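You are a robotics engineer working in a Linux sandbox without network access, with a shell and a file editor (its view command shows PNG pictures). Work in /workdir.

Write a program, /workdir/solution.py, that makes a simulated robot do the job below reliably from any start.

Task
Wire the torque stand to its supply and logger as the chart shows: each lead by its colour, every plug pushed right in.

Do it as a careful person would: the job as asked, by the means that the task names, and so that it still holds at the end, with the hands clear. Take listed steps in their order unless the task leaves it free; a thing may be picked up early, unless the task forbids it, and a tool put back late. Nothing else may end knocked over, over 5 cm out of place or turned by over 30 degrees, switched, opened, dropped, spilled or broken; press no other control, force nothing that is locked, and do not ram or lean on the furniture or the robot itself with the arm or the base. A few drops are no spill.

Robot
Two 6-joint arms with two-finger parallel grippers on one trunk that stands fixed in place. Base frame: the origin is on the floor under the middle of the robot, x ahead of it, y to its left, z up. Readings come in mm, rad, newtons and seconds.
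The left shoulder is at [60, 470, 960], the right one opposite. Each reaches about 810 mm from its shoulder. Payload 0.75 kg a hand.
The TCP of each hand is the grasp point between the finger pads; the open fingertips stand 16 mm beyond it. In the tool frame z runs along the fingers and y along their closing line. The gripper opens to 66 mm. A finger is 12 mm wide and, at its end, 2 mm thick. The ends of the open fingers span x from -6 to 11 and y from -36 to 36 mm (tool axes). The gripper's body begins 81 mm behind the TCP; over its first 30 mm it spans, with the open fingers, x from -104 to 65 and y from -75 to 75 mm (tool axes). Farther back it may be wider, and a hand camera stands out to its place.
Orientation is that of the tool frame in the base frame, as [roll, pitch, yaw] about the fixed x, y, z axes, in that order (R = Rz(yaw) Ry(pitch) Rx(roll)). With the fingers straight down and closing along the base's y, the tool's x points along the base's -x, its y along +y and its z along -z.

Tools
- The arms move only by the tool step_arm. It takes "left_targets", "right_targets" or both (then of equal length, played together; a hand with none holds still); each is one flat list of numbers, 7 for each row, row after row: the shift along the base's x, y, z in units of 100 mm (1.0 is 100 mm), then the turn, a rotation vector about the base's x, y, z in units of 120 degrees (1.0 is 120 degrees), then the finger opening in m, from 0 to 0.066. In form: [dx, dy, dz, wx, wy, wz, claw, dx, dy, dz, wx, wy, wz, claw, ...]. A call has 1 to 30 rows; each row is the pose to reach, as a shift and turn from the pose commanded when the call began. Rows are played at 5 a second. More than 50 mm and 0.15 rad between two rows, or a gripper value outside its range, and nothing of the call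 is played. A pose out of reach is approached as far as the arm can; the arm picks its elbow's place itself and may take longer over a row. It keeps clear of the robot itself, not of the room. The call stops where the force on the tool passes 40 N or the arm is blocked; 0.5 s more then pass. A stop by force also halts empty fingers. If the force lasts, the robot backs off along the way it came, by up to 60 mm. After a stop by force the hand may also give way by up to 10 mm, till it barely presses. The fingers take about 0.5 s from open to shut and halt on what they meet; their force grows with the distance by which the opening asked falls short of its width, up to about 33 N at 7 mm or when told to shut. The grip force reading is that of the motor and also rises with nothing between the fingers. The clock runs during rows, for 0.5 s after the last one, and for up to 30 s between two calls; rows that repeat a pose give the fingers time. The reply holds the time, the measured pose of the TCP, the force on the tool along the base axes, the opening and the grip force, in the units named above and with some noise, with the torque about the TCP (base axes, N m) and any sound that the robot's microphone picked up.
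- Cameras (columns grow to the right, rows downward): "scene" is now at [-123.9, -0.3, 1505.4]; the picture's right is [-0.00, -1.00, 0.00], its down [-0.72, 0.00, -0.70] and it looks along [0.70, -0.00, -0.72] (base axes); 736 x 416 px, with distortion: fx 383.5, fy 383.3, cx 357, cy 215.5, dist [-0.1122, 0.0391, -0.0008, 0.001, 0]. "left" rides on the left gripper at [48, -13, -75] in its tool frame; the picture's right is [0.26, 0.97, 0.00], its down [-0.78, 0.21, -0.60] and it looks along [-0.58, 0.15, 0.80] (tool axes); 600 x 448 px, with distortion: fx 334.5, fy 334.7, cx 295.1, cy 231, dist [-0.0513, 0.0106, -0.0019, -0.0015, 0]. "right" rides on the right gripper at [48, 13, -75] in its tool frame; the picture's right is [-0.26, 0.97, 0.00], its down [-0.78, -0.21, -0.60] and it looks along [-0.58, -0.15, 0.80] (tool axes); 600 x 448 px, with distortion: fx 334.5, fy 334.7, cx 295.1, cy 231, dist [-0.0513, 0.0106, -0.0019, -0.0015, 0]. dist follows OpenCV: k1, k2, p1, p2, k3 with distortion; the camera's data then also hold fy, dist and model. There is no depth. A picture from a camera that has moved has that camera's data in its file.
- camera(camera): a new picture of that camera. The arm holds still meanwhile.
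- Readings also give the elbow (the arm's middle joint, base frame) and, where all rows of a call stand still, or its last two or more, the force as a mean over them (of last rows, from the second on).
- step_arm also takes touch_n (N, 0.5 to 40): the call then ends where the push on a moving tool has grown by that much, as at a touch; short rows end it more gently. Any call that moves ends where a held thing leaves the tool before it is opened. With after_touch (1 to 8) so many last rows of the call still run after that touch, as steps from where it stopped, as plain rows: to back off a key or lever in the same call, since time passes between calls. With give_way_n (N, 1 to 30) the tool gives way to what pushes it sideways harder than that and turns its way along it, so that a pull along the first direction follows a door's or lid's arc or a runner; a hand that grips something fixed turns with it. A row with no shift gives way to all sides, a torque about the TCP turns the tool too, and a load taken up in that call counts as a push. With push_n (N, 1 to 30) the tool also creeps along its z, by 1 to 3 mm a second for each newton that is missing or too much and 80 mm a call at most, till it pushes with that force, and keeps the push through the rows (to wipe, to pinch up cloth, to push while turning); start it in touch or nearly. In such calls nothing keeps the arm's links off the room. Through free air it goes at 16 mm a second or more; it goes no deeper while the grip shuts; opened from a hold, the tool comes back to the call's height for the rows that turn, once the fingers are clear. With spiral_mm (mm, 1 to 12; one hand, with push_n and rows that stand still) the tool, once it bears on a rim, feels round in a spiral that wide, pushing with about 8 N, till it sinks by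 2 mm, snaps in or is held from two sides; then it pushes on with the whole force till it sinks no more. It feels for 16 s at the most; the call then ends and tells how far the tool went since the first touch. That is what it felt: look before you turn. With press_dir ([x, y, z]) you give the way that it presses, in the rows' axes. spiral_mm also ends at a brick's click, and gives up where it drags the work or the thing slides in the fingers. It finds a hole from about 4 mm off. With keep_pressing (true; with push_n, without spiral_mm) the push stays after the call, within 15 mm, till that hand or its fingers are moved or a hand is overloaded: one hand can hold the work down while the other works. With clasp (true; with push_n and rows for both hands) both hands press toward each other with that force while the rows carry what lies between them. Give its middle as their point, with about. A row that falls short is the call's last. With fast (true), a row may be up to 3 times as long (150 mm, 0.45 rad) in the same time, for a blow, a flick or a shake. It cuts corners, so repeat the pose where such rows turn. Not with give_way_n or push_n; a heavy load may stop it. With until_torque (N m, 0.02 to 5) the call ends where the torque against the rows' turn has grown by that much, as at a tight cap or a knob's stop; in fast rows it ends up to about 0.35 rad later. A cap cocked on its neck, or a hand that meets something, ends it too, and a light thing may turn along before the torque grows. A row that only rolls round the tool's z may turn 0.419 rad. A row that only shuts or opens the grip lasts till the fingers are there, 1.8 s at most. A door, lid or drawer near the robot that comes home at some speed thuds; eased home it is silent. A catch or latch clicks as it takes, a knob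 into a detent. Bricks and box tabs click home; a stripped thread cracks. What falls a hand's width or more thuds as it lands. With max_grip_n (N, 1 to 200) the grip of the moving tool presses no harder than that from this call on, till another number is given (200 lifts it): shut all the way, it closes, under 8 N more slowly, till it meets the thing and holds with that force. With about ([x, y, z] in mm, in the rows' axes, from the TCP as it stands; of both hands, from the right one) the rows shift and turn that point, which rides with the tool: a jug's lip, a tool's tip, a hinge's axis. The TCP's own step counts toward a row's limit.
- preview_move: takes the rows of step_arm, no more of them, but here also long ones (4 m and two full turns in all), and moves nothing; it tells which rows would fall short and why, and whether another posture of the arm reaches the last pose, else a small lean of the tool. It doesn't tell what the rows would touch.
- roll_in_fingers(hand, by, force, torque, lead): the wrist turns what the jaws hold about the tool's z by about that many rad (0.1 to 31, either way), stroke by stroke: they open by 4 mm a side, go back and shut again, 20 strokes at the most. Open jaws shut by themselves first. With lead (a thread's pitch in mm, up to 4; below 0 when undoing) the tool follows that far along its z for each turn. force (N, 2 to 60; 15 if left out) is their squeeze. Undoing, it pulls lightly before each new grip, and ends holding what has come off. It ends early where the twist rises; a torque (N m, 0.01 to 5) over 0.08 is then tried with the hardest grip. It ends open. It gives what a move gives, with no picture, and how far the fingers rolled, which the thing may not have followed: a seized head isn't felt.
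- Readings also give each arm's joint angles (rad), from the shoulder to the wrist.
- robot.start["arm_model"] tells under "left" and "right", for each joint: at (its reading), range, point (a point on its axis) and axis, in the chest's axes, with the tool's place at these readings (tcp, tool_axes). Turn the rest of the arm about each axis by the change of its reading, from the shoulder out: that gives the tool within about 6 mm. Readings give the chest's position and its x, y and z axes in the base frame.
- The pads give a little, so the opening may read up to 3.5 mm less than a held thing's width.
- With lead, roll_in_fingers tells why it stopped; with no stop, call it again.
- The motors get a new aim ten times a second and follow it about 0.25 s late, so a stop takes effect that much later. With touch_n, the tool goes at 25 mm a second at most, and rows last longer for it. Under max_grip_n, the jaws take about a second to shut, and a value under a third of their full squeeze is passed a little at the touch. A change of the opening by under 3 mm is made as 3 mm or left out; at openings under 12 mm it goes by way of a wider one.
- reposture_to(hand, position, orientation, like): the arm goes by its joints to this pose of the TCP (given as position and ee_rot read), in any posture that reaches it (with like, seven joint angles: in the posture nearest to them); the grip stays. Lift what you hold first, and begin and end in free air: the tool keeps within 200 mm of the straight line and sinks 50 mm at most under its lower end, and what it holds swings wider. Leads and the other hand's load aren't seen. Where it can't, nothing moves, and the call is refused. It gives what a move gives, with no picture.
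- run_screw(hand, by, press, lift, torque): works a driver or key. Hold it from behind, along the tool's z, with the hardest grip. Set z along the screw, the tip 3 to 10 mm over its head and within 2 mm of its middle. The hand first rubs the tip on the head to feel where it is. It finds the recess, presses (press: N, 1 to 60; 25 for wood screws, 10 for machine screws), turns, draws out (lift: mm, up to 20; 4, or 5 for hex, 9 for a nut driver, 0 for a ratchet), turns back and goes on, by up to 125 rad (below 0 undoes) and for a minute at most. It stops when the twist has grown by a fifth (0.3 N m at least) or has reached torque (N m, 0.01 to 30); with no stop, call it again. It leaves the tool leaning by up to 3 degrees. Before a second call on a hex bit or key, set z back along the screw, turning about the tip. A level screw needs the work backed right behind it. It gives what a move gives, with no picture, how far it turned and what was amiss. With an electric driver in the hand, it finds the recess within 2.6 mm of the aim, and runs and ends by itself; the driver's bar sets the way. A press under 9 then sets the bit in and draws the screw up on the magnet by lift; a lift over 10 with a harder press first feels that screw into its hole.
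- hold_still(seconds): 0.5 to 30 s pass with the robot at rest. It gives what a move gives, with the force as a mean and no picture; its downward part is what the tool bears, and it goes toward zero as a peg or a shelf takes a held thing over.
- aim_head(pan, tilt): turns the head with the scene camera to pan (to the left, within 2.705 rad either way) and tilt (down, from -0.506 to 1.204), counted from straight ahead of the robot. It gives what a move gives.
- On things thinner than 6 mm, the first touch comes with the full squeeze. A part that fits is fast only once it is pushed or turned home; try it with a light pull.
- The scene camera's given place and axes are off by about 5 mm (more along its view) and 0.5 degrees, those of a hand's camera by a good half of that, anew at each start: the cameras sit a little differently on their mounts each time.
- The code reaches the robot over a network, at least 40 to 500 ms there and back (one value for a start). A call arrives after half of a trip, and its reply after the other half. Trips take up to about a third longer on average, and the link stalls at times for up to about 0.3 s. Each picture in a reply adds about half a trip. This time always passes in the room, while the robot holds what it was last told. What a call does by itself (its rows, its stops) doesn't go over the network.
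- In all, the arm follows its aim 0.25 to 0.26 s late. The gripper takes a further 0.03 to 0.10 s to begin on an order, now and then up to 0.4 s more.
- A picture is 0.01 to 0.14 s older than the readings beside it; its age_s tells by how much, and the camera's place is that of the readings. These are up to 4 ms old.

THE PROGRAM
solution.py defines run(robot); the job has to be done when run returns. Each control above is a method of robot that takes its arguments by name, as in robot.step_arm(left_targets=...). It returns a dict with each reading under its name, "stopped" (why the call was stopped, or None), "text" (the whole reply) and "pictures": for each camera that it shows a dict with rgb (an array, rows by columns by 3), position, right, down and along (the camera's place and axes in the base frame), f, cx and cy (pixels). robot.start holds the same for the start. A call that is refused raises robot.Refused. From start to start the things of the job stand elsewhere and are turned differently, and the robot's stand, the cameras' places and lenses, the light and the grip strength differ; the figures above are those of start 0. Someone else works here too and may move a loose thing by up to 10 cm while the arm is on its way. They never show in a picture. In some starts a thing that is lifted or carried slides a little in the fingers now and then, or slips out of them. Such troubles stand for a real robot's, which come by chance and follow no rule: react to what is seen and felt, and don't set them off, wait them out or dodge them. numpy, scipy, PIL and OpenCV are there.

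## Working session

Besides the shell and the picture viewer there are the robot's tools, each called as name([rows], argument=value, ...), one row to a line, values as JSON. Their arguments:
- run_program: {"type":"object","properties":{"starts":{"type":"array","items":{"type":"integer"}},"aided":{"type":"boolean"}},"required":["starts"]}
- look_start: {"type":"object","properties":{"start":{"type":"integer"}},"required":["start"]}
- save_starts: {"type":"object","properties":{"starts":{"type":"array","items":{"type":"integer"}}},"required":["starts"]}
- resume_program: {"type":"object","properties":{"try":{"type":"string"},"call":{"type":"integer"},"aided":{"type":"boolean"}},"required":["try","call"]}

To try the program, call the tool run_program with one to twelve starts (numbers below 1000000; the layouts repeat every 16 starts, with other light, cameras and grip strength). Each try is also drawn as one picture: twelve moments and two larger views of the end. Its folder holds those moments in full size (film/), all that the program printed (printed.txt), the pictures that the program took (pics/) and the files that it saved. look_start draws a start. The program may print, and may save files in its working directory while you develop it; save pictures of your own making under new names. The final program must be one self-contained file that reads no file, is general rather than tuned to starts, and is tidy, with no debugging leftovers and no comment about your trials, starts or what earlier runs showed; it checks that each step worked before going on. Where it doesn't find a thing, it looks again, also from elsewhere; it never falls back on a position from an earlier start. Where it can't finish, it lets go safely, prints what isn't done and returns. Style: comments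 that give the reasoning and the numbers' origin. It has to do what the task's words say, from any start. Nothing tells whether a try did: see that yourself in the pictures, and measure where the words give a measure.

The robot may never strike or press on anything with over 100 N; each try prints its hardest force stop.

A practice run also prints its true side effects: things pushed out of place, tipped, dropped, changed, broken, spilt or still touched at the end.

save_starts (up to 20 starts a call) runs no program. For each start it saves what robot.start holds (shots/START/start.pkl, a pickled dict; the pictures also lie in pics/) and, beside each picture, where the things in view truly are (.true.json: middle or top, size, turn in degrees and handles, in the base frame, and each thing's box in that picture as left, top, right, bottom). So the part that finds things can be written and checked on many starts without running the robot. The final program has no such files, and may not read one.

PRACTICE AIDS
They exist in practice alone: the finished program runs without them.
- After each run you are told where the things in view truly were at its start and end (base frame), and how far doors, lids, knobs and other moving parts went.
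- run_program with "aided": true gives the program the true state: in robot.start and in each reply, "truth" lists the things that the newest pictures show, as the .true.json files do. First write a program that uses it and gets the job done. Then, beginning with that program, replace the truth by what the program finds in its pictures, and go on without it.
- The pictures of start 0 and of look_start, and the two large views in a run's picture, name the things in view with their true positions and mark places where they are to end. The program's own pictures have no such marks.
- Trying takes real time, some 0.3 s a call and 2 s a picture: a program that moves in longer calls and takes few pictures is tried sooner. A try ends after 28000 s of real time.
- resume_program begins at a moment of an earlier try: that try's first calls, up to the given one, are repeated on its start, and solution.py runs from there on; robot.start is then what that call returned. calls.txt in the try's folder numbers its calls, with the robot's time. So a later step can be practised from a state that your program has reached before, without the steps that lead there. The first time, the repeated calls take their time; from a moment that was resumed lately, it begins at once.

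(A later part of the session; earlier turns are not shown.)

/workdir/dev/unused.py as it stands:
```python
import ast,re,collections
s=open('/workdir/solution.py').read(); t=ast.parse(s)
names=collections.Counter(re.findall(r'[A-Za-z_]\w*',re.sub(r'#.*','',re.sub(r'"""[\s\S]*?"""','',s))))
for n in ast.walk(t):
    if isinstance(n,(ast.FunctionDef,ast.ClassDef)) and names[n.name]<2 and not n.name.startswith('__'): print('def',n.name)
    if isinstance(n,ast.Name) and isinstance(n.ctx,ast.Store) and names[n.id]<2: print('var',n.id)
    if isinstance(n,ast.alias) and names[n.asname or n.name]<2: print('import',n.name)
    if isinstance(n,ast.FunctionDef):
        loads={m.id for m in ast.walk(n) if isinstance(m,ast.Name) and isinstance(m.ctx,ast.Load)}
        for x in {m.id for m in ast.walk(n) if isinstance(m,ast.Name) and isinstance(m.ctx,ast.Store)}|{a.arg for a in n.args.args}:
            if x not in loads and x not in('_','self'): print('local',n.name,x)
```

```bash
cd /workdir; cat src/10_head.py src/80_plan.py; cat dev/sm.sh; cat dev/build.py
```

```text
"""Wire the torque stand to its supply and logger.

The arms' readings are degrees off, and a socket is less than a millimetre wider than its pin. So the
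program first calibrates both arms on the lettering of the three panels. It then lays the short leads
aside, so that none gets caught under another, and plugs the leads in one by one. The hand's camera
steers every grasp and insertion, and a plug counts as in once it was heard to snap and is seen against
its panel. Lengths are in mm, angles in rad, forces in N.
"""
from collections import Counter, namedtuple
from functools import partial
from itertools import product

import cv2
import numpy as np
from scipy.optimize import least_squares
from scipy.sparse import csr_matrix
from scipy.sparse.csgraph import dijkstra, minimum_spanning_tree
from scipy.spatial import cKDTree
from scipy.spatial.distance import cdist
from scipy.spatial.transform import Rotation

# ---------------------------------------------------------------- the things of the job

BENCH_HEIGHT = 740.0        # nominal; the calibration measures it
BENCH_FRONT = 215.0         # from its front edge to the panels
BENCH_SIDE = 645.0          # from either side edge to the stand's middle
SOCKET_HEIGHT = 42.0        # above the bench

# A box's frame stands on the bench under the middle of its panel: x into the box, y left, z up.
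# `place` is how far left of the stand it is. `marks` are the centroids of its sockets and letters as
# (right, up from the sockets), surveyed from close pictures to about 0.1 mm.
Box = namedtuple("Box", "name place half_width height marks")
BOXES = (
    Box("SUPPLY", 260.0, 100.0, 113.0, np.array([
        (-60.0, 0.0), (0.0, 0.0), (60.0, 0.0), (-75.53, 20.06), (-64.89, 19.69), (-55.32, 21.39),
        (-43.21, 19.51), (-15.47, 20.07), (-4.85, 19.7), (4.73, 21.41), (16.86, 19.87), (52.01, 20.04),
        (60.61, 19.99), (68.47, 19.96), (14.24, 52.21), (26.92, 51.9), (62.07, 50.74)])),
    Box("STAND", 0.0, 113.0, 75.0, np.array([
        (-81.0, 0.0), (-27.0, 0.0), (27.0, 0.0), (81.0, 0.0), (-97.08, 20.18), (-88.1, 20.1),
        (-80.28, 21.21), (-72.78, 20.09), (-64.55, 20.39), (-43.74, 20.07), (-35.26, 20.38), (-26.77, 19.77),
        (-18.92, 20.07), (-10.88, 20.08), (7.81, 22.02), (14.96, 21.02), (22.62, 21.3), (30.99, 20.33),
        (38.66, 20.74), (45.58, 21.0), (64.41, 20.05), (72.05, 20.9), (79.93, 20.08), (88.08, 20.09),
        (96.93, 20.12)])),
    Box("LOGGER", -260.0, 100.0, 113.0, np.array([
        (-60.0, 0.0), (0.0, 0.0), (60.0, 0.0), (-72.05, 20.08), (-60.92, 20.08), (-47.5, 19.57),
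        (-12.0, 20.1), (-0.81, 20.09), (12.61, 19.92), (48.07, 20.1), (59.27, 20.1), (73.08, 20.03),
        (7.71, 50.76), (22.37, 52.33), (36.39, 52.16), (50.73, 52.15), (63.59, 52.31), (76.94, 52.79)])),
)
BOX_DEPTH = 150.0

# Each socket as its box and its number among that box's marks.
SOCKETS = {
    "SUPPLY OUT 1": (0, 0), "SUPPLY OUT 2": (0, 1), "SUPPLY MON": (0, 2),
    "STAND MOTOR": (1, 0), "STAND BRAKE": (1, 1), "STAND TORQUE": (1, 2), "STAND SPEED": (1, 3),
    "LOGGER CH 1": (2, 0), "LOGGER CH 2": (2, 1), "LOGGER CH 3": (2, 2),
}

# As printed on the chart behind the stand.
CHART = {
    "red": ("SUPPLY OUT 1", "STAND MOTOR"),
    "blue": ("SUPPLY OUT 2", "STAND BRAKE"),
    "black": ("SUPPLY MON", "LOGGER CH 1"),
    "yellow": ("STAND SPEED", "LOGGER CH 2"),
    "white": ("STAND TORQUE", "LOGGER CH 3"),
}


class Trouble(Exception):
    """A step did not work out; the job goes on from a fresh look."""



# ---------------------------------------------------------------- choosing grasps

GRIP_AT = 13.0              # the fingers take the body this far behind its front face
WIDE = 0.027                # an opening that lets the camera see the plug, and clears a neighbour 38 mm away
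NARROW = 0.021              # 4 mm to spare on each side, and no room for a cord
WEDGING = 0.0135            # a finger comes down in the groove between two plugs that touch, and parts them
SLIT = 0.015                # 5 mm to spare on each side of a cord
HOVER = 65.0                # the first look at a plug is from this far back along the fingers
STAND_OFF = 45.0            # with its pin this far from the panel, a held plug shows against the mat


class Grasp(namedtuple("Grasp", "tilt roll skew backward")):
    """How the hand leans and turns as it takes a lying plug. Unless backward, the pin points away from the camera."""

    def on(self, plug, opening=BODY_WIDTH):
        """The grip's pose, with the lowest corner of the fingertips 0.5 mm over the bench."""
        tilt, roll = self.tilt, self.roll
        corner = 5 * abs(np.sin(tilt)) * np.cos(roll) + (opening / 2 + 1.6) * abs(np.sin(roll))
        depth = (BODY_WIDTH / 2 - 0.5 - corner) / (np.cos(tilt) * np.cos(roll))
        axes = turn(Z * (self.skew + np.pi * self.backward)) @ hand_axes(tilt, roll)
        return plug @ Pose((-GRIP_AT, 0, 0), axes) @ Pose((0, 0, depth))

    @property
    def load(self):
        """The plug's pose in the grip frame. The shutting fingers turn and roll it until it lies flat between them."""
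        return self._replace(roll=0.0, skew=0.0).on(Pose()).inverse()

    @property
    def cost(self):
        return 4 * self.roll ** 2 + abs(self.roll) + 1.5 * abs(self.skew) + abs(self.tilt - 0.38) + 0.2 * self.backward


def grasps_of(*choices):
    return sorted((Grasp(*choice) for choice in product(*choices)), key=lambda grasp: grasp.cost)


# To plug in, the hand has to lean back from the panel by 0.28 at least. To shift a plug, any lean will do.
ROLLS, SKEWS = (0.0, 0.15, -0.15, 0.3, -0.3), (0.0, 0.2, -0.2, 0.4, -0.4)
PLUGGING_GRASPS = grasps_of((0.3, 0.38, 0.48), ROLLS, SKEWS, [False])
SHIFTING_GRASPS = grasps_of((0.38, 0.15, -0.1, 0.58), ROLLS + (0.45, -0.45), (0.0, 0.4, -0.4), (False, True))
# A cord is so low that only upright fingers get far enough down its sides.
CORD_GRASPS = sorted(grasps_of((0.0, 0.15, -0.15, 0.3, -0.3, 0.45), ROLLS[:3], (0.0, 0.4, -0.4), (False, True)),
                     key=lambda grasp: abs(grasp.tilt) + 2.5 * abs(grasp.roll) + abs(grasp.skew) + 0.1 * grasp.backward)


def ease(arm, grips, room, opening, but=None):
    """How far the arm stays from its joints' limits through these poses; None where it can't take them."""
    points, q, least = hand_points(opening), None, np.inf
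    if any(room.clearance(grip(points), but) < 3 for grip in grips):
        return None
    for grip in grips:
        q = arm.joints_for(grip, q)
        if q is None:
            return None
        least = min(least, arm.chain.room(q))
    return least


def can_take(arm, grip, room):
    grips = [grip @ Pose((0, 0, -back)) for back in (0, HOVER / 2, HOVER)]
    return (ease(arm, grips, room, WIDE * 1000) or 0) > 0.04


def best_grasp(arm, plug, grasps, room):
    return next((grasp for grasp in grasps if can_take(arm, grasp.on(plug), room)), None)


def cord_grip(arm, spot, route, room, like=None):
    """The best grip on a cord from which the arm can go a route, or None. Each step of it moves the first pose."""
    for grasp in CORD_GRASPS:
        grip = grasp.on(spot, 2 * CORD_RADIUS)
        if like is None or grip.R[:, 0] @ like.R[:, 0] > 0:
            grips = [grip] + [move @ grip for move in route]
            if can_take(arm, grip, room) and (ease(arm, grips, room, WIDE * 1000) or 0) > 0.04:
                return grip
    return None


def pin_at(socket, depth, colour, roll):
    """The pose of a plug whose pin is this deep in a socket."""
    return socket @ Pose((depth - PINS[colour][0], 0, 0), turn(X * roll))


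def roll_to_plug(arm, load, colour, name, room):
    """The turn about the pin with which the arm most easily puts a held plug into a socket, or None."""
    scores = {}
    for roll in (0.0, 0.2, -0.2, 0.4, -0.4):
        grips = [pin_at(room.socket(name), depth, colour, roll) @ load.inverse()
                 for depth in (PINS[colour][0], -STAND_OFF / 2, -STAND_OFF)]
        spare = ease(arm, grips, room, BODY_WIDTH, but=name)
        if spare is not None and spare > 0.04:
            scores[roll] = min(spare, 0.25) - 0.2 * abs(roll)
    return max(scores, key=scores.get, default=None)


def clutter(view, points, hidden=()):
    """The share of some places (the last but one axis) that don't look like bare mat, apart from `hidden` pieces."""
    busy = np.float32(1 - greenness(cv2.GaussianBlur(view.rgb, (0, 0), 0.8)))
    for piece in hidden:
        hull = np.int32(cv2.convexHull(np.float32(view.project(piece))))
        cv2.fillConvexPoly(busy, hull, 0.0)
        cv2.polylines(busy, [hull], True, 0.0, 7)
    return np.nan_to_num(view.sample(view.project(points), busy), nan=0.3).mean(-1)
#!/bin/bash
# sm.sh RUNNUMBER [starts]: short story of each try
r=$1; shift; ds=$(ls -d /workdir/runs/${r}_start*); [ $# -gt 0 ] && ds=$(for s in $@; do echo /workdir/runs/${r}_start$s; done)
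for d in $ds; do python3 - $d <<'P'
import sys,re
d=sys.argv[1]; o=d.split('/')[-1]+':'
for l in open(d+'/out.txt'):
    w=l.split()
    if len(w)<2: continue
    if w[1]=='==': o+='\n  '+w[0]+' '+' '.join(w[2:]).replace('[ ','[').replace(' 6.5]',']').replace('. ',' ').replace('.00','') if w[2]=='fetch' else ' %s^%s'%(w[0],w[3][:3]) if w[2]=='lay' else ' %s%s%s'%(w[0],w[2][:3],w[3][0].upper())
    elif 'snap' in l: o+='+'
    elif w[1]=='MISS': o+='m'
    elif w[1]=='rest': o+='~'
    elif 'SLID' in l: o+='s'
    elif w[1]=='STOPPED' and 'as much as was asked' not in l: o+=' STOP'+w[0]
    elif w[1]=='PRINT': o+=' «'+' '.join(w[2:]).replace('; looking again','').replace('; the commanded pose is now the measured one','')+'»'
    elif w[1]=='Traceback': o+=' CRASH'
    elif w[1]=='seat' and float(w[-2])>2.8: o+=' gap'+w[0]+w[-2]
print(o)
P
done
import sys, glob, re, pickle, base64
# build.py [dev files...] [run:call] -> solution.py;   lines ending in "#DEV" are dropped from the final file
parts=sorted(glob.glob('/workdir/src/*.py'))
txt=''.join(open(p).read() for p in parts).rstrip()+'\n'
open('/workdir/dev/prog.py','w').write(txt+'\ndef note(*a): pass\ndef checkpoint(*a): pass\n')
args=sys.argv[1:]; ck=''
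if args==['final']: open('/workdir/solution.py','w').write(''.join(l for l in txt.splitlines(True) if not l.rstrip().endswith('#DEV')))
elif args:
    if ':' in args[-1]:
        run,n=args.pop().split(':'); C=pickle.load(open(f'/workdir/runs/{run}/cks.pkl','rb'))
        if int(n) not in C: sys.exit('checkpoints: %s'%sorted(C))
        ck='_CK=(%d,%r)\n'%(int(n),base64.b64encode(C[int(n)]))
    open('/workdir/solution.py','w').write(txt+'\n'+ck+''.join(open('/workdir/dev/'+f).read()+'\n' for f in [a for a in args if a!='dev']+['wrap.py']))
```

```bash
cd /workdir; cp -r src bak/src15; python3 dev/build.py dev && python3 -c "import ast;ast.parse(open('solution.py').read())"; awk 'length>120' solution.py | grep -v "#DEV"; python3 dev/unused.py
```

```text
    """Whether the head sees a lead on the mat just short of the bench's front edge. A crossing cord covers 12 places."""
        """Carry a lead to its lane, and again if a half has gone over the bench's edge: it would drag the rest along."""
import pickle as _pk, time as _tm, traceback as _tb, builtins as _bi, io as _io, base64 as _b64, zlib as _zl, copyreg as _cr
def note(*a): _out.append('[%d] '%(len(_log)-1+_base[0])+" ".join(np.array2string(x,precision=2,suppress_small=True,max_line_width=200) if isinstance(x,np.ndarray) else '%.2f'%x if isinstance(x,(float,np.floating)) else str(x) for x in a))
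    def __init__(s, robot): s._r=robot; s.start=robot.start; s.Refused=robot.Refused; _log.append(('start',None,robot.start)); s.last=robot.start
                if any(w in l for w in ('sound','click','thud','heard','microphone','snap','out of reach')): note('TEXT',l[:200])
        _pk.dump(_log,open('log.pkl','wb')); _pk.dump(_cks,open('cks.pkl','wb')); open('out.txt','w').write('\n'.join(_out)+'\n')
def restore
import copyreg
def persistent_id
local persistent_id s
def persistent_load
local persistent_load s
```

run_program(starts=[172,173,174,175,176,177,178,179,180,181,182,183])

```text
start 172: the program ran to its end; ended at 1239 s after 628 calls; force stops 0; side effects: none; picture: runs/049_start172/film.png
truly, at the start (base frame, mm): red lead middle [270.0, 388.0, 741.0]; red plug middle [315.0, 263.0, 746.0], turned 28.0 degrees; red plug middle [348.0, 281.0, 746.0], turned 28.0 degrees; blue lead middle [441.0, 324.0, 743.0]; blue plug middle [400.0, 194.0, 746.0], turned -14.0 degrees; blue plug middle [437.0, 185.0, 746.0], turned -14.0 degrees; black lead middle [380.0, -153.0, 743.0]; black plug middle [402.0, 13.0, 746.0], turned -14.0 degrees; black plug middle [439.0, 3.0, 746.0], turned -13.0 degrees; yellow lead middle [425.0, -221.0, 743.0]; yellow plug middle [386.0, -97.0, 746.0], turned 9.0 degrees; yellow plug middle [431.0, -91.0, 746.0], turned 3.0 degrees; white lead middle [344.0, -347.0, 743.0]; white plug middle [327.0, -214.0, 746.0], turned -1.0 degrees; white plug middle [363.0, -215.0, 747.0], turned -1.0 degrees
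truly, at the end (base frame, mm): red lead middle [344.0, 199.0, 762.0]; red plug middle [460.0, 81.0, 782.0], turned 90.0 degrees; red plug middle [460.0, 320.0, 782.0], turned 90.0 degrees; blue lead middle [338.0, 140.0, 759.0]; blue plug middle [460.0, 27.0, 782.0], turned 90.0 degrees; blue plug middle [459.0, 260.0, 782.0], turned 90.0 degrees; black lead middle [338.0, 0.0, 755.0]; black plug middle [462.0, 200.0, 782.0], turned -90.0 degrees; black plug middle [462.0, -200.0, 782.0], turned -90.0 degrees; yellow lead middle [342.0, -171.0, 761.0]; yellow plug middle [462.0, -81.0, 782.0], turned -90.0 degrees; yellow plug middle [462.0, -260.0, 782.0], turned -90.0 degrees; white lead middle [356.0, -174.0, 760.0]; white plug middle [462.0, -27.0, 782.0], turned -90.0 degrees; white plug middle [462.0, -320.0, 782.0], turned -90.0 degrees
all five leads are wired

start 173: the program ran to its end; ended at 1106 s after 633 calls; force stops 0; side effects: none; picture: runs/049_start173/film.png
truly, at the start (base frame, mm): red lead middle [340.0, 335.0, 743.0]; red plug middle [350.0, 203.0, 746.0], turned 12.0 degrees; red plug middle [387.0, 211.0, 746.0], turned 12.0 degrees; blue lead middle [473.0, 131.0, 743.0]; blue plug middle [428.0, 3.0, 746.0], turned -16.0 degrees; blue plug middle [465.0, -8.0, 746.0], turned -16.0 degrees; black lead middle [398.0, -49.0, 742.0]; black plug middle [350.0, 104.0, 746.0], turned 25.0 degrees; black plug middle [384.0, 120.0, 746.0], turned 25.0 degrees; yellow lead middle [426.0, -314.0, 743.0]; yellow plug middle [434.0, -183.0, 746.0], turned -14.0 degrees; yellow plug middle [471.0, -193.0, 746.0], turned -14.0 degrees; white lead middle [367.0, -461.0, 743.0]; white plug middle [347.0, -329.0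, 746.0], turned 0.0 degrees; white plug middle [385.0, -328.0, 746.0], turned 0.0 degrees
truly, at the end (base frame, mm): red lead middle [394.0, 150.0, 760.0]; red plug middle [509.0, 31.0, 782.0], turned 90.0 degrees; red plug middle [509.0, 270.0, 782.0], turned 90.0 degrees; blue lead middle [388.0, 89.0, 759.0]; blue plug middle [509.0, -23.0, 782.0], turned 89.0 degrees; blue plug middle [509.0, 210.0, 782.0], turned 90.0 degrees; black lead middle [388.0, -46.0, 756.0]; black plug middle [512.0, 150.0, 782.0], turned -90.0 degrees; black plug middle [512.0, -250.0, 782.0], turned -89.0 degrees; yellow lead middle [393.0, -224.0, 759.0]; yellow plug middle [512.0, -131.0, 782.0], turned -90.0 degrees; yellow plug middle [512.0, -310.0, 782.0], turned -90.0 degrees; white lead middle [405.0, -224.0, 764.0]; white plug middle [512.0, -77.0, 782.0], turned -89.0 degrees; white plug middle [512.0, -370.0, 782.0], turned -90.0 degrees
all five leads are wired

start 174: the program ran to its end; ended at 1186 s after 636 calls; force stops 1, the hardest at 55 N; side effects: none; picture: runs/049_start174/film.png
truly, at the start (base frame, mm): red lead middle [337.0, 382.0, 743.0]; red plug middle [293.0, 257.0, 746.0], turned -11.0 degrees; red plug middle [331.0, 250.0, 746.0], turned -11.0 degrees; blue lead middle [421.0, 277.0, 743.0]; blue plug middle [397.0, 141.0, 746.0], turned -2.0 degrees; blue plug middle [435.0, 140.0, 746.0], turned -2.0 degrees; black lead middle [291.0, 8.0, 742.0]; black plug middle [289.0, 175.0, 746.0], turned -6.0 degrees; black plug middle [327.0, 171.0, 746.0], turned -6.0 degrees; yellow lead middle [443.0, -284.0, 743.0]; yellow plug middle [393.0, -171.0, 746.0], turned 29.0 degrees; yellow plug middle [426.0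, -153.0, 746.0], turned 29.0 degrees; white lead middle [336.0, -363.0, 743.0]; white plug middle [300.0, -234.0, 746.0], turned 8.0 degrees; white plug middle [337.0, -229.0, 746.0], turned 8.0 degrees
truly, at the end (base frame, mm): red lead middle [364.0, 202.0, 762.0]; red plug middle [459.0, 320.0, 782.0], turned 90.0 degrees; red plug middle [459.0, 81.0, 782.0], turned 89.0 degrees; blue lead middle [341.0, 144.0, 754.0]; blue plug middle [459.0, 27.0, 781.0], turned 89.0 degrees; blue plug middle [459.0, 260.0, 781.0], turned 90.0 degrees; black lead middle [338.0, 1.0, 756.0]; black plug middle [462.0, 200.0, 782.0], turned -89.0 degrees; black plug middle [462.0, -200.0, 782.0], turned -90.0 degrees; yellow lead middle [344.0, -161.0, 760.0]; yellow plug middle [462.0, -81.0, 782.0], turned -90.0 degrees; yellow plug middle [462.0, -260.0, 782.0], turned -90.0 degrees; white lead middle [355.0, -174.0, 765.0]; white plug middle [462.0, -27.0, 782.0], turned -90.0 degrees; white plug middle [462.0, -320.0, 782.0], turned -90.0 degrees
all five leads are wired

start 175: the program ran to its end; ended at 1137 s after 620 calls; force stops 0; side effects: none; picture: runs/049_start175/film.png
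truly, at the start (base frame, mm): red lead middle [401.0, 342.0, 743.0]; red plug middle [327.0, 233.0, 746.0], turned -26.0 degrees; red plug middle [361.0, 216.0, 746.0], turned -26.0 degrees; blue lead middle [433.0, 274.0, 744.0]; blue plug middle [394.0, 144.0, 746.0], turned -12.0 degrees; blue plug middle [432.0, 137.0, 746.0], turned -12.0 degrees; black lead middle [315.0, -91.0, 742.0]; black plug middle [340.0, 51.0, 746.0], turned 5.0 degrees; black plug middle [378.0, 54.0, 746.0], turned 5.0 degrees; yellow lead middle [395.0, -193.0, 743.0]; yellow plug middle [380.0, -64.0, 746.0], turned -2.0 degrees; yellow plug middle [418.0, -66.0, 746.0], turned -2.0 degrees; white lead middle [289.0, -349.0, 743.0]; white plug middle [295.0, -215.0, 746.0], turned -11.0 degrees; white plug middle [332.0, -222.0, 746.0], turned -11.0 degrees
truly, at the end (base frame, mm): red lead middle [344.0, 199.0, 762.0]; red plug middle [459.0, 81.0, 782.0], turned 90.0 degrees; red plug middle [459.0, 320.0, 782.0], turned 89.0 degrees; blue lead middle [336.0, 143.0, 759.0]; blue plug middle [459.0, 27.0, 782.0], turned 89.0 degrees; blue plug middle [460.0, 260.0, 782.0], turned 90.0 degrees; black lead middle [351.0, 11.0, 756.0]; black plug middle [462.0, 200.0, 782.0], turned -90.0 degrees; black plug middle [462.0, -201.0, 782.0], turned -88.0 degrees; yellow lead middle [343.0, -171.0, 759.0]; yellow plug middle [462.0, -81.0, 782.0], turned -90.0 degrees; yellow plug middle [462.0, -260.0, 782.0], turned -90.0 degrees; white lead middle [354.0, -173.0, 764.0]; white plug middle [462.0, -27.0, 782.0], turned -90.0 degrees; white plug middle [461.0, -320.0, 783.0], turned -90.0 degrees
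all five leads are wired

start 176: the program ran to its end; ended at 1140 s after 659 calls; force stops 0; side effects: none; picture: runs/049_start176/film.png
truly, at the start (base frame, mm): red lead middle [357.0, 430.0, 743.0]; red plug middle [374.0, 298.0, 746.0], turned 16.0 degrees; red plug middle [411.0, 309.0, 746.0], turned 16.0 degrees; blue lead middle [491.0, 354.0, 743.0]; blue plug middle [439.0, 232.0, 746.0], turned -26.0 degrees; blue plug middle [473.0, 216.0, 746.0], turned -26.0 degrees; black lead middle [395.0, -9.0, 742.0]; black plug middle [432.0, 109.0, 746.0], turned 32.0 degrees; black plug middle [465.0, 128.0, 746.0], turned 32.0 degrees; yellow lead middle [447.0, -124.0, 743.0]; yellow plug middle [421.0, 3.0, 746.0], turned 3.0 degrees; yellow plug middle [459.0, 5.0, 746.0], turned 3.0 degrees; white lead middle [416.0, -304.0, 743.0]; white plug middle [365.0, -180.0, 746.0], turned 14.0 degrees; white plug middle [402.0, -171.0, 746.0], turned 14.0 degrees
truly, at the end (base frame, mm): red lead middle [394.0, 250.0, 761.0]; red plug middle [510.0, 131.0, 782.0], turned 90.0 degrees; red plug middle [510.0, 370.0, 782.0], turned 90.0 degrees; blue lead middle [389.0, 187.0, 758.0]; blue plug middle [509.0, 77.0, 782.0], turned 89.0 degrees; blue plug middle [509.0, 310.0, 782.0], turned 90.0 degrees; black lead middle [399.0, 66.0, 756.0]; black plug middle [512.0, 250.0, 782.0], turned -89.0 degrees; black plug middle [512.0, -150.0, 782.0], turned -89.0 degrees; yellow lead middle [393.0, -120.0, 760.0]; yellow plug middle [512.0, -31.0, 782.0], turned -90.0 degrees; yellow plug middle [512.0, -210.0, 782.0], turned -90.0 degrees; white lead middle [407.0, -122.0, 759.0]; white plug middle [512.0, 23.0, 782.0],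 turned -90.0 degrees; white plug middle [512.0, -270.0, 782.0], turned -90.0 degrees
all five leads are wired

start 177: the program ran to its end; ended at 1211 s after 703 calls; force stops 0; side effects: none; picture: runs/049_start177/film.png
truly, at the start (base frame, mm): red lead middle [401.0, 355.0, 744.0]; red plug middle [323.0, 248.0, 747.0], turned -30.0 degrees; red plug middle [361.0, 228.0, 747.0], turned -30.0 degrees; blue lead middle [391.0, 300.0, 743.0]; blue plug middle [414.0, 163.0, 746.0], turned 18.0 degrees; blue plug middle [451.0, 178.0, 746.0], turned 13.0 degrees; black lead middle [365.0, -84.0, 742.0]; black plug middle [315.0, 67.0, 746.0], turned 27.0 degrees; black plug middle [349.0, 84.0, 746.0], turned 27.0 degrees; yellow lead middle [425.0, -278.0, 744.0]; yellow plug middle [408.0, -150.0, 746.0], turned 2.0 degrees; yellow plug middle [446.0, -150.0, 746.0], turned -1.0 degrees; white lead middle [400.0, -384.0, 744.0]; white plug middle [320.0, -278.0, 746.0], turned 32.0 degrees; white plug middle [353.0, -258.0, 746.0], turned 28.0 degrees
truly, at the end (base frame, mm): red lead middle [345.0, 198.0, 760.0]; red plug middle [459.0, 81.0, 782.0], turned 89.0 degrees; red plug middle [459.0, 320.0, 782.0], turned 90.0 degrees; blue lead middle [359.0, 151.0, 760.0]; blue plug middle [459.0, 260.0, 782.0], turned 90.0 degrees; blue plug middle [459.0, 27.0, 782.0], turned 88.0 degrees; black lead middle [340.0, -2.0, 758.0]; black plug middle [462.0, 200.0, 782.0], turned -123.0 degrees; black plug middle [462.0, -200.0, 782.0], turned -90.0 degrees; yellow lead middle [343.0, -171.0, 760.0]; yellow plug middle [462.0, -81.0, 782.0], turned -90.0 degrees; yellow plug middle [462.0, -260.0, 782.0], turned -90.0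 degrees; white lead middle [355.0, -174.0, 765.0]; white plug middle [462.0, -27.0, 782.0], turned -90.0 degrees; white plug middle [462.0, -320.0, 782.0], turned -90.0 degrees
all five leads are wired

start 178: the program ran to its end; ended at 1246 s after 690 calls; force stops 2, the hardest at 55 N; side effects: none; picture: runs/049_start178/film.png
truly, at the start (base frame, mm): red lead middle [326.0, 432.0, 742.0]; red plug middle [354.0, 302.0, 746.0], turned 21.0 degrees; red plug middle [390.0, 316.0, 746.0], turned 21.0 degrees; blue lead middle [502.0, 446.0, 743.0]; blue plug middle [456.0, 318.0, 746.0], turned -17.0 degrees; blue plug middle [493.0, 307.0, 746.0], turned -17.0 degrees; black lead middle [433.0, 69.0, 742.0]; black plug middle [441.0, 220.0, 746.0], turned 16.0 degrees; black plug middle [478.0, 230.0, 746.0], turned 16.0 degrees; yellow lead middle [481.0, -124.0, 743.0]; yellow plug middle [435.0, -4.0, 746.0], turned 15.0 degrees; yellow plug middle [471.0, 6.0, 746.0], turned 15.0 degrees; white lead middle [349.0, -260.0, 743.0]; white plug middle [365.0, -127.0, 746.0], turned -15.0 degrees; white plug middle [402.0, -137.0, 746.0], turned -15.0 degrees
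truly, at the end (base frame, mm): red lead middle [394.0, 303.0, 764.0]; red plug middle [509.0, 420.0, 782.0], turned -90.0 degrees; red plug middle [509.0, 182.0, 782.0], turned -92.0 degrees; blue lead middle [388.0, 240.0, 759.0]; blue plug middle [510.0, 127.0, 782.0], turned 90.0 degrees; blue plug middle [510.0, 360.0, 782.0], turned 90.0 degrees; black lead middle [391.0, 106.0, 755.0]; black plug middle [512.0, 300.0, 782.0], turned -90.0 degrees; black plug middle [512.0, -100.0, 782.0], turned -90.0 degrees; yellow lead middle [393.0, -68.0, 759.0]; yellow plug middle [512.0, 19.0, 782.0], turned -90.0 degrees; yellow plug middle [512.0, -160.0, 782.0], turned -90.0 degrees; white lead middle [405.0, -73.0, 764.0]; white plug middle [512.0, 73.0, 782.0], turned -90.0 degrees; white plug middle [512.0, -220.0, 782.0], turned -90.0 degrees
all five leads are wired

start 179: the program ran to its end; ended at 1101 s after 643 calls; force stops 0; side effects: none; picture: runs/049_start179/film.png
truly, at the start (base frame, mm): red lead middle [294.0, 325.0, 743.0]; red plug middle [299.0, 193.0, 746.0], turned 10.0 degrees; red plug middle [336.0, 199.0, 746.0], turned 10.0 degrees; blue lead middle [399.0, 145.0, 743.0]; blue plug middle [383.0, 8.0, 746.0], turned 1.0 degrees; blue plug middle [421.0, 9.0, 746.0], turned 1.0 degrees; black lead middle [368.0, -94.0, 742.0]; black plug middle [295.0, 57.0, 746.0], turned 19.0 degrees; black plug middle [330.0, 69.0, 746.0], turned 19.0 degrees; yellow lead middle [451.0, -307.0, 743.0]; yellow plug middle [407.0, -194.0, 747.0], turned 30.0 degrees; yellow plug middle [448.0, -176.0, 746.0], turned 28.0 degrees; white lead middle [252.0, -433.0, 730.0]; white plug middle [301.0, -309.0, 747.0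], turned -33.0 degrees; white plug middle [333.0, -330.0, 746.0], turned -34.0 degrees
truly, at the end (base frame, mm): red lead middle [344.0, 149.0, 761.0]; red plug middle [459.0, 31.0, 782.0], turned 90.0 degrees; red plug middle [459.0, 270.0, 782.0], turned 90.0 degrees; blue lead middle [338.0, 91.0, 759.0]; blue plug middle [459.0, -23.0, 782.0], turned 89.0 degrees; blue plug middle [459.0, 210.0, 782.0], turned 91.0 degrees; black lead middle [337.0, -51.0, 757.0]; black plug middle [462.0, 150.0, 782.0], turned -100.0 degrees; black plug middle [462.0, -250.0, 782.0], turned -90.0 degrees; yellow lead middle [344.0, -209.0, 760.0]; yellow plug middle [462.0, -131.0, 782.0], turned -90.0 degrees; yellow plug middle [462.0, -310.0, 782.0], turned -90.0 degrees; white lead middle [356.0, -222.0, 760.0]; white plug middle [462.0, -77.0, 782.0], turned -90.0 degrees; white plug middle [462.0, -370.0, 782.0], turned -90.0 degrees
all five leads are wired

start 180: the program ran to its end; ended at 1160 s after 667 calls; force stops 0; side effects: none; picture: runs/049_start180/film.png
truly, at the start (base frame, mm): red lead middle [331.0, 461.0, 743.0]; red plug middle [319.0, 329.0, 746.0], turned 3.0 degrees; red plug middle [356.0, 331.0, 746.0], turned 3.0 degrees; blue lead middle [429.0, 393.0, 743.0]; blue plug middle [405.0, 258.0, 746.0], turned -2.0 degrees; blue plug middle [443.0, 256.0, 746.0], turned -2.0 degrees; black lead middle [362.0, 72.0, 742.0]; black plug middle [310.0, 231.0, 746.0], turned 12.0 degrees; black plug middle [348.0, 239.0, 746.0], turned 12.0 degrees; yellow lead middle [442.0, -258.0, 743.0]; yellow plug middle [388.0, -148.0, 746.0], turned 31.0 degrees; yellow plug middle [420.0, -128.0, 746.0], turned 31.0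 degrees; white lead middle [340.0, -354.0, 743.0]; white plug middle [322.0, -221.0, 746.0], turned 0.0 degrees; white plug middle [360.0, -221.0, 746.0], turned 0.0 degrees
truly, at the end (base frame, mm): red lead middle [343.0, 247.0, 762.0]; red plug middle [459.0, 131.0, 781.0], turned 89.0 degrees; red plug middle [459.0, 370.0, 782.0], turned 90.0 degrees; blue lead middle [338.0, 195.0, 759.0]; blue plug middle [460.0, 77.0, 782.0], turned 90.0 degrees; blue plug middle [459.0, 310.0, 782.0], turned 91.0 degrees; black lead middle [402.0, 55.0, 758.0]; black plug middle [462.0, 250.0, 782.0], turned -89.0 degrees; black plug middle [462.0, -150.0, 782.0], turned -90.0 degrees; yellow lead middle [344.0, -111.0, 761.0]; yellow plug middle [462.0, -31.0, 782.0], turned -90.0 degrees; yellow plug middle [462.0, -210.0, 782.0], turned -90.0 degrees; white lead middle [356.0, -123.0, 760.0]; white plug middle [462.0, 23.0, 782.0], turned -89.0 degrees; white plug middle [462.0, -270.0, 782.0], turned -90.0 degrees
all five leads are wired

start 181: the program ran to its end; ended at 1063 s after 631 calls; force stops 1, the hardest at 40 N; side effects: none; picture: runs/049_start181/film.png
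truly, at the start (base frame, mm): red lead middle [377.0, 332.0, 743.0]; red plug middle [372.0, 200.0, 746.0], turned 6.0 degrees; red plug middle [409.0, 204.0, 746.0], turned 6.0 degrees; blue lead middle [478.0, 113.0, 743.0]; blue plug middle [429.0, -16.0, 746.0], turned -13.0 degrees; blue plug middle [466.0, -24.0, 746.0], turned -13.0 degrees; black lead middle [344.0, -197.0, 742.0]; black plug middle [336.0, -30.0, 746.0], turned -4.0 degrees; black plug middle [374.0, -33.0, 746.0], turned -4.0 degrees; yellow lead middle [472.0, -281.0, 744.0]; yellow plug middle [461.0, -154.0, 746.0], turned -3.0 degrees; yellow plug middle [499.0, -156.0, 746.0], turned -3.0 degrees; white lead middle [476.0, -389.0, 743.0]; white plug middle [454.0, -257.0, 746.0], turned 1.0 degrees; white plug middle [492.0, -256.0, 746.0], turned 1.0 degrees
truly, at the end (base frame, mm): red lead middle [394.0, 149.0, 761.0]; red plug middle [509.0, 31.0, 782.0], turned 89.0 degrees; red plug middle [509.0, 270.0, 782.0], turned 90.0 degrees; blue lead middle [388.0, 94.0, 758.0]; blue plug middle [509.0, -23.0, 782.0], turned 89.0 degrees; blue plug middle [509.0, 210.0, 782.0], turned 90.0 degrees; black lead middle [387.0, -49.0, 757.0]; black plug middle [512.0, 150.0, 782.0], turned -89.0 degrees; black plug middle [512.0, -250.0, 782.0], turned -90.0 degrees; yellow lead middle [392.0, -219.0, 759.0]; yellow plug middle [512.0, -131.0, 782.0], turned -90.0 degrees; yellow plug middle [512.0, -310.0, 782.0], turned -90.0 degrees; white lead middle [405.0, -224.0, 764.0]; white plug middle [512.0, -77.0, 782.0], turned -90.0 degrees; white plug middle [512.0, -370.0, 782.0], turned -89.0 degrees
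all five leads are wired

start 182: the program ran to its end; ended at 1307 s after 705 calls; force stops 0; side effects: none; picture: runs/049_start182/film.png
truly, at the start (base frame, mm): red lead middle [454.0, 379.0, 744.0]; red plug middle [379.0, 269.0, 746.0], turned -26.0 degrees; red plug middle [414.0, 252.0, 747.0], turned -26.0 degrees; blue lead middle [443.0, 276.0, 744.0]; blue plug middle [438.0, 138.0, 746.0], turned 35.0 degrees; blue plug middle [469.0, 159.0, 746.0], turned 35.0 degrees; black lead middle [388.0, -20.0, 742.0]; black plug middle [344.0, 141.0, 746.0], turned 8.0 degrees; black plug middle [382.0, 147.0, 746.0], turned 8.0 degrees; yellow lead middle [447.0, -233.0, 743.0]; yellow plug middle [433.0, -103.0, 746.0], turned -6.0 degrees; yellow plug middle [471.0, -107.0, 746.0], turned -6.0 degrees; white lead middle [411.0, -367.0, 743.0]; white plug middle [373.0, -238.0, 746.0], turned 8.0 degrees; white plug middle [411.0, -232.0, 746.0], turned 8.0 degrees
truly, at the end (base frame, mm): red lead middle [394.0, 199.0, 760.0]; red plug middle [509.0, 81.0, 782.0], turned 90.0 degrees; red plug middle [509.0, 320.0, 781.0], turned 89.0 degrees; blue lead middle [396.0, 171.0, 761.0]; blue plug middle [509.0, 27.0, 781.0], turned 90.0 degrees; blue plug middle [509.0, 260.0, 782.0], turned 91.0 degrees; black lead middle [387.0, 2.0, 756.0]; black plug middle [512.0, 200.0, 782.0], turned -89.0 degrees; black plug middle [512.0, -200.0, 782.0], turned -90.0 degrees; yellow lead middle [393.0, -174.0, 760.0]; yellow plug middle [512.0, -81.0, 782.0], turned -90.0 degrees; yellow plug middle [512.0, -260.0, 782.0], turned -90.0 degrees; white lead middle [405.0, -173.0, 765.0]; white plug middle [512.0, -27.0, 782.0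], turned -89.0 degrees; white plug middle [512.0, -320.0, 782.0], turned -90.0 degrees
all five leads are wired

start 183: the program ran to its end; ended at 1076 s after 632 calls; force stops 0; side effects: none; picture: runs/049_start183/film.png
truly, at the start (base frame, mm): red lead middle [255.0, 450.0, 743.0]; red plug middle [272.0, 319.0, 746.0], turned 16.0 degrees; red plug middle [309.0, 329.0, 746.0], turned 16.0 degrees; blue lead middle [384.0, 332.0, 743.0]; blue plug middle [342.0, 202.0, 746.0], turned -10.0 degrees; blue plug middle [379.0, 195.0, 746.0], turned -10.0 degrees; black lead middle [286.0, 12.0, 742.0]; black plug middle [264.0, 173.0, 746.0], turned 11.0 degrees; black plug middle [302.0, 181.0, 746.0], turned 11.0 degrees; yellow lead middle [394.0, -141.0, 743.0]; yellow plug middle [342.0, -33.0, 746.0], turned 35.0 degrees; yellow plug middle [373.0, -11.0, 746.0], turned 35.0 degrees; white lead middle [316.0, -330.0, 743.0]; white plug middle [276.0, -202.0, 746.0], turned 9.0 degrees; white plug middle [314.0, -196.0, 746.0], turned 9.0 degrees
truly, at the end (base frame, mm): red lead middle [293.0, 251.0, 760.0]; red plug middle [409.0, 131.0, 781.0], turned 89.0 degrees; red plug middle [409.0, 370.0, 781.0], turned 90.0 degrees; blue lead middle [288.0, 194.0, 758.0]; blue plug middle [409.0, 77.0, 782.0], turned 89.0 degrees; blue plug middle [409.0, 310.0, 782.0], turned 91.0 degrees; black lead middle [288.0, 54.0, 756.0]; black plug middle [412.0, 250.0, 782.0], turned -90.0 degrees; black plug middle [412.0, -150.0, 782.0], turned -90.0 degrees; yellow lead middle [295.0, -108.0, 760.0]; yellow plug middle [412.0, -31.0, 782.0], turned -90.0 degrees; yellow plug middle [412.0, -210.0, 782.0], turned -90.0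 degrees; white lead middle [305.0, -124.0, 765.0]; white plug middle [412.0, 23.0, 782.0], turned -89.0 degrees; white plug middle [412.0, -270.0, 782.0], turned -90.0 degrees
all five leads are wired
```

```bash
cd /workdir; dev/sm.sh 049; grep -h " edge " runs/049_*/out.txt | awk '{print $3}' | sort -n | uniq -c; grep -B6 -A4 STOPPED runs/049_start174/out.txt | grep -v "as much as" | grep -B6 -A4 STOPPED | head -60
```

```text
049_start172: [63]^red [79]^red [97]^whi [115]^blu [133]^yel [151]blaR+ [191]blaL+ [236]bluLs+ [280]bluL+ [320]yelRs+ [360]yelR+ [402]^red [420]redL+ [463]redL+ [505]^whi [523]whiR+ [566]whiR+ «all five leads are wired»
049_start173: [65]^red [83]^whi [101]^blu [119]^yel [137]blaL+ [179]blaR+ [222]bluL+ [266]bluL+ [308]yelR+ [350]yelR+ [392]^red «the fingers missed the red cord or caught more than it» [409]^red [427]redL+ [468]redL+ [509]^whi [528]whiR+ [571]whiR+ «all five leads are wired»
049_start174: [74]^red [92]^whi [110]^blu [128]^yel [146]blaL+ [190]blaL~ [210]blaR+ [251]bluL+ [295]bluL+ [334]yelR+ [377]yelR+ [417]^red STOP[430] [435]redL+ [477]redL+ [517]^whi [535]whiR+ [574]whiR+ «all five leads are wired»
049_start175: [62]^red [80]^whi [98]^blu [116]^yel [134]blaL+ [178]blaR+ [220]bluL+ [266]bluL+ [308]yelR+ [351]yelR+ [395]^red [413]redL+ [452]redL+ [492]^whi [510]whiR+ [553]whiR+ «all five leads are wired»
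049_start176: [64]^red [82]^whi [100]^blu [118]^yel [136]blaL+ [182]blaL~ [202]blaR+ [247]bluL+ [288]bluL+ [328]yelR+ [373]yelR+ [414]^red [433]redLm+ [493]redL+ [536]^whi [554]whiR+ [595]whiR+ «all five leads are wired»
049_start177: [63]^red [81]^whi [99]^blu STOP[106] «the left arm was stopped: stopped in row 3 (left hand): the held thing left the tool» [113]^blu [131]^yel [150]blaR+ [193]blaL+ [234]bluL «the blue plug doesn't keep its place» [246]bluLs «the left arm does not reach; laying it down again»~ [270]bluR+ [310]hauB+ [355]bluL+ [396]yelR+ [435]yelR+ [474]^red [492]redL+ [534]redL+ [576]^whi STOP[591] [597]whiR+ [641]whiR+ «all five leads are wired»
049_start178: [65]^red [83]^whi [101]^blu [119]^yel [137]blaL+ [178]blaL~ [198]blaR+ [242]bluL+ [286]bluL+ [327]yelRs+ [372]yelR+ [413]^red «the left hand can't get at the red cord» [419]^red STOP[428] «the left arm was stopped: stopped in row 26 (left hand): the force on the tool passed its limit at 55 N (the readings are from after the stop)» [436]^red [454]redLs STOP[489]+ [509]redL+ [552]^whi [570]whiR~ [590]whiL+ [629]whiR+ «all five leads are wired»
049_start179: [65]^red [83]^whi [99]^whi [117]^blu [135]^yel [154]blaR+ [194]blaL+ [235]bluL+ [277]bluL+ [315]yelR+ [358]yelR+ [399]^red [420]redL+ [461]redL+ [502]^whi «the fingers missed the white cord or caught more than it» [519]^whi [537]whiR+ [579]whiR+ «all five leads are wired»
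049_start180: [67]^red [85]^whi [103]^blu [121]^yel [139]blaL+ [180]blaL~ [201]blaL~ [225]blaR+ [265]bluL+ [307]bluL+ [348]yelRm+ [398]yelR+ [436]^red [454]redLm+ [505]redL+ [547]^whi [565]whiR+ [606]whiR+ «all five leads are wired»
049_start181: [63]^red [81]^whi [99]^blu [117]^yel [135]blaL STOP[174] gap[178]3.42+ [194]blaR+ [236]bluL+ [280]bluL+ [321]yelR+ [363]yelR+ [404]^red [422]redL+ [463]redL+ [505]^whi [524]whiR+ [567]whiR+ «all five leads are wired»
049_start182: [61]^red [79]^whi [97]^blu [115]^yel [133]blaL+ [173]blaL~ [193]blaRmmmmmmm gap[292]9.66+ [310]bluL+ [362]bluL+ [403]yelR+ [445]yelR+ [486]^red [504]redL+ [544]redL+ [584]^whi [602]whiR+ [643]whiR+ «all five leads are wired»
049_start183: [66]^red [84]^whi [102]^blu [121]^yel [140]blaL+ [182]blaL~ [202]blaR+ [240]bluL+ [282]bluL+ [323]yelR+ [366]yelR+ [409]^red [427]redL+ [467]redL+ [506]^whi [524]whiR+ [566]whiR+ «all five leads are wired»
     71 0
      1 4
[409] press 26 [14.39 -0.18 -0.37] [-28.05  -0.35   0.77] 11.80
[413] marks [-0.2  -0.02] [-0.29 -0.06] [-0.27  0.06]
[413] seat LOGGER CH 2 0.60 1.00
[417] == lay red left [141. 624.   2.] 257.97 -22.30 59.77 6
[423] cord 2.10 [ 0.16 -0.91  1.05] [-3.14 -0.82  5.99] moved [-31.24 -18.83   0.  ] [ 0.  0. 76.] z [ 0.  0. -1.]
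[428] edge 0
[430] STOPPED stopped in row 1 (left hand): the force on the tool passed its limit at 55 N (the readings are from after the stop); the commanded pose is now the mea
[435]   red [-159.  340.] -102 STAND MOTOR 0.60 left 0
[435]   red [-135.  342.] -90 SUPPLY OUT 1 0.48 left 0
[435] == red left STAND MOTOR [-159.   340.     6.5] -102.00
[437] hover [3.27 3.86 0.  ] -1.31 (0.38, 0.0, 0.0, False)
```

```bash
cd /workdir; cat dev/lg.py; python3 dev/lg.py 049_start174 421 433; echo; sed -n '/^\[576\]/,/^\[597\]/p' runs/049_start177/out.txt; python3 dev/lg.py 049_start177 582 594; echo; sed -n '/^\[413\] ==/,/^\[454\]/p' runs/049_start178/out.txt;  python3 dev/lg.py 049_start178 424 432
```

```text
import pickle,numpy as np,sys
L=pickle.load(open('/workdir/runs/%s/log.pkl'%sys.argv[1],'rb'))
n=int(open('/workdir/runs/%s/calls.txt'%sys.argv[1]).read().split('\n')[-2].split()[0]); base=n-(len(L)-1)
for i in range(int(sys.argv[2]),int(sys.argv[3])+1):
    n,kw,r=L[i-base]
    h='right' if 'right_targets' in kw or kw.get('hand')=='right' else 'left'
    if h+'_position' in r: print(i,n[:4],len(kw.get(h+'_targets',[]))//7,r[h+'_position'],r[h+'_ft_force'],r[h+'_width'],np.round(r[h+'_joint angles'],2)[[0,1,3,4,5,6]],(r['stopped'] or '')[:70],'OOR'*('out of reach' in r['text']))
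421 step 12 [583.5, 601.7, 757.4] [-1.2, -0.1, 3.5] 14.6 [-0.22  0.92  1.12 -0.07  1.11  0.66]  
422 step 3 [584.4, 601.7, 757.1] [-5.9, -1.2, 6.4] 14.4 [-0.22  0.92  1.12 -0.07  1.11  0.65]  
423 step 5 [585.7, 600.7, 757.1] [-2.5, -1.1, 5.8] 2.1 [-0.22  0.92  1.12 -0.06  1.1   0.65]  
424 step 30 [338.2, 262.0, 1057.5] [0.0, -0.2, -3.9] 2.1 [ 0.68 -0.04  1.63 -0.07  1.55  2.08]  
425 step 14 [338.2, 262.0, 1057.6] [0.3, 0.3, -4.1] 2.1 [ 0.68 -0.04  1.63 -0.07  1.55  2.08]  
426 step 26 [339.9, 538.5, 760.4] [-17.7, -15.0, 29.3] 1.7 [ 0.08  0.37  2.4  -0.96  0.59  2.29]  
427 aim_ 0 [339.9, 538.5, 760.3] [-16.8, -14.1, 30.4] 1.7 [ 0.08  0.37  2.4  -0.96  0.59  2.29]  
429 step 3 [339.6, 538.2, 760.8] [-5.1, -3.6, 12.9] 1.9 [ 0.08  0.37  2.4  -0.96  0.59  2.29]  
430 step 5 [330.9, 539.6, 761.8] [-6.8, -6.6, 16.5] 25.3 [ 0.09  0.36  2.41 -0.93  0.61  2.28] stopped in row 1 (left hand): the force on the tool passed its limit a 
431 step 4 [331.8, 525.9, 791.8] [-2.0, -0.5, -4.7] 26.6 [ 0.14  0.26  2.41 -0.8   0.7   2.16]  
432 step 28 [248.5, 483.4, 1077.1] [3.4, 0.3, 3.6] 26.6 [-0.06 -0.56  2.03 -0.01  1.68 -0.06]  
433 repo 0 [248.1, 481.6, 1076.6] [-2.7, 0.7, -3.2] 26.6 [-0.06 -0.56  2.03 -0.    1.68 -0.06]  

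[576] == lay white right [ 137. -628.    2.] 240.10 23.35 -58.80 6
[582] cord 0.00 [1.53 0.23 1.57] [-1.16  0.46  1.61] moved [ 0.26 -1.23  0.  ] [0.   0.   1.75] z [ 0.  0. -1.]
[585] cord 2.90 [ 1.   -1.17 -0.08] [-0.59  0.25  1.49] moved [ 0.26 -1.23  0.  ] [0.   0.   1.75] z [ 0.  0. -1.]
[590] edge 0
[591] STOPPED stopped in row 3 (right hand): the held thing left the tool; the commanded pose is now the measured one
[597]   white [-121. -348.] 96 LOGGER CH 3 0.47 right 0
582 step 5 [616.1, -623.6, 760.1] [-0.7, 0.3, 1.9] 0.0 [-0.28  1.04  0.88  0.02  1.2  -0.66]  
583 step 5 [616.3, -623.3, 759.4] [1.0, -0.3, 2.0] 15.0 [-0.28  1.04  0.88  0.02  1.19 -0.66]  
584 step 3 [615.9, -624.2, 758.7] [-2.6, 0.7, 1.2] 15.0 [-0.28  1.04  0.88  0.02  1.19 -0.66]  
585 step 5 [615.6, -624.9, 758.4] [0.6, -0.7, 2.3] 2.9 [-0.28  1.04  0.88  0.01  1.19 -0.66]  
586 step 30 [349.6, -285.7, 1058.3] [0.6, -0.2, -2.9] 1.9 [ 0.55 -0.07  1.66  0.02  1.53  0.72]  
587 step 14 [349.6, -285.7, 1058.4] [0.8, 0.4, -3.1] 1.9 [ 0.55 -0.07  1.66  0.02  1.53  0.72]  
588 step 25 [354.2, -570.6, 764.1] [-3.4, 1.1, 1.1] 1.9 [-0.06  0.38  2.33 -0.86  0.58  0.88]  
589 aim_ 0 [247.8, 480.4, 1076.5] [-2.9, 0.5, -2.8] 26.9 [-0.05 -0.56  2.03 -0.    1.68 -0.05]  
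591 step 3 [355.0, -570.6, 763.7] [-0.1, -0.2, 0.8] 0.0 [-0.06  0.38  2.33 -0.86  0.58  0.88] stopped in row 3 (right hand): the held thing left the tool; the comma 
592 step 5 [355.0, -570.6, 763.7] [-0.2, -0.1, -0.2] 26.9 [-0.06  0.38  2.33 -0.86  0.57  0.88]  
593 step 4 [352.7, -554.7, 794.1] [-0.2, -0.9, -3.8] 26.9 [-0.01  0.27  2.33 -0.72  0.66  0.77]  
594 step 17 [248.3, -482.6, 1078.1] [2.5, -0.8, 3.3] 26.9 [-0.06 -0.56  2.02 -0.01  1.68 -0.06]  

[413] == lay red left [141. 626.   2.] 218.52 73.39 59.42 6
[415] PRINT the left hand can't get at the red cord; looking again
[419] == lay red left [ 93. 628.   2.] 213.59 56.66 58.68 6
[425] cord 2.80 [0.7  0.18 1.85] [-7.69 -3.16  4.65] moved [-22.83 -28.23  -0.73] [-7.28  4.56  2.55] z [ 0.08  0.13 -0.99]
[428] STOPPED stopped in row 26 (left hand): the force on the tool passed its limit at 55 N (the readings are from after the stop); the commanded pose is now the me
[428] PRINT the left arm was stopped: stopped in row 26 (left hand): the force on the tool passed its limit at 55 N (the readings are from after the stop); the commanded pose is now the measured one; looking again
[436] == lay red left [-181.  582.    2.] 247.78 7.82 94.60 6
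[442] cord 2.50 [1.21 0.21 0.01] [ 2.17 -1.35  5.47] moved [-22.56  -7.33   0.  ] [ 0.    0.   43.19] z [ 0.  0. -1.]
[447] edge 0
[454]   red [-171.  362.] -72 STAND MOTOR 0.58 left 0
424 step 3 [592.9, 694.9, 758.5] [-3.4, -2.3, 3.0] 14.8 [-0.36  0.97  1.03 -0.15  1.03  0.72]  
425 step 5 [592.9, 694.9, 758.4] [-8.6, -2.5, 3.7] 2.8 [-0.36  0.97  1.03 -0.15  1.03  0.72]  
426 step 30 [367.3, 339.4, 1060.7] [-0.9, 0.9, -2.2] 2.8 [ 0.5  -0.04  1.63 -0.17  1.63  2.07]  
427 step 12 [367.3, 339.4, 1060.7] [-1.0, 1.0, -3.5] 2.8 [ 0.5  -0.04  1.63 -0.17  1.63  2.07]  
428 step 26 [372.8, 610.3, 760.5] [-1.6, -2.5, 4.9] 2.8 [-0.08  0.48  2.26 -1.16  0.68  2.49] stopped in row 26 (left hand): the force on the tool passed its limit  
429 step 3 [372.7, 610.2, 760.7] [3.8, 0.1, 1.6] 2.8 [-0.08  0.48  2.26 -1.16  0.68  2.49]  
430 step 3 [372.4, 610.0, 760.7] [3.7, 2.3, -2.2] 2.8 [-0.08  0.48  2.26 -1.16  0.68  2.49]  
431 step 5 [372.8, 609.7, 760.9] [3.4, 0.5, -1.9] 26.8 [-0.08  0.48  2.26 -1.16  0.68  2.49]  
432 step 4 [370.4, 588.2, 790.9] [4.0, 0.3, -3.4] 26.8 [-0.01  0.37  2.28 -1.02  0.75  2.38]  
```

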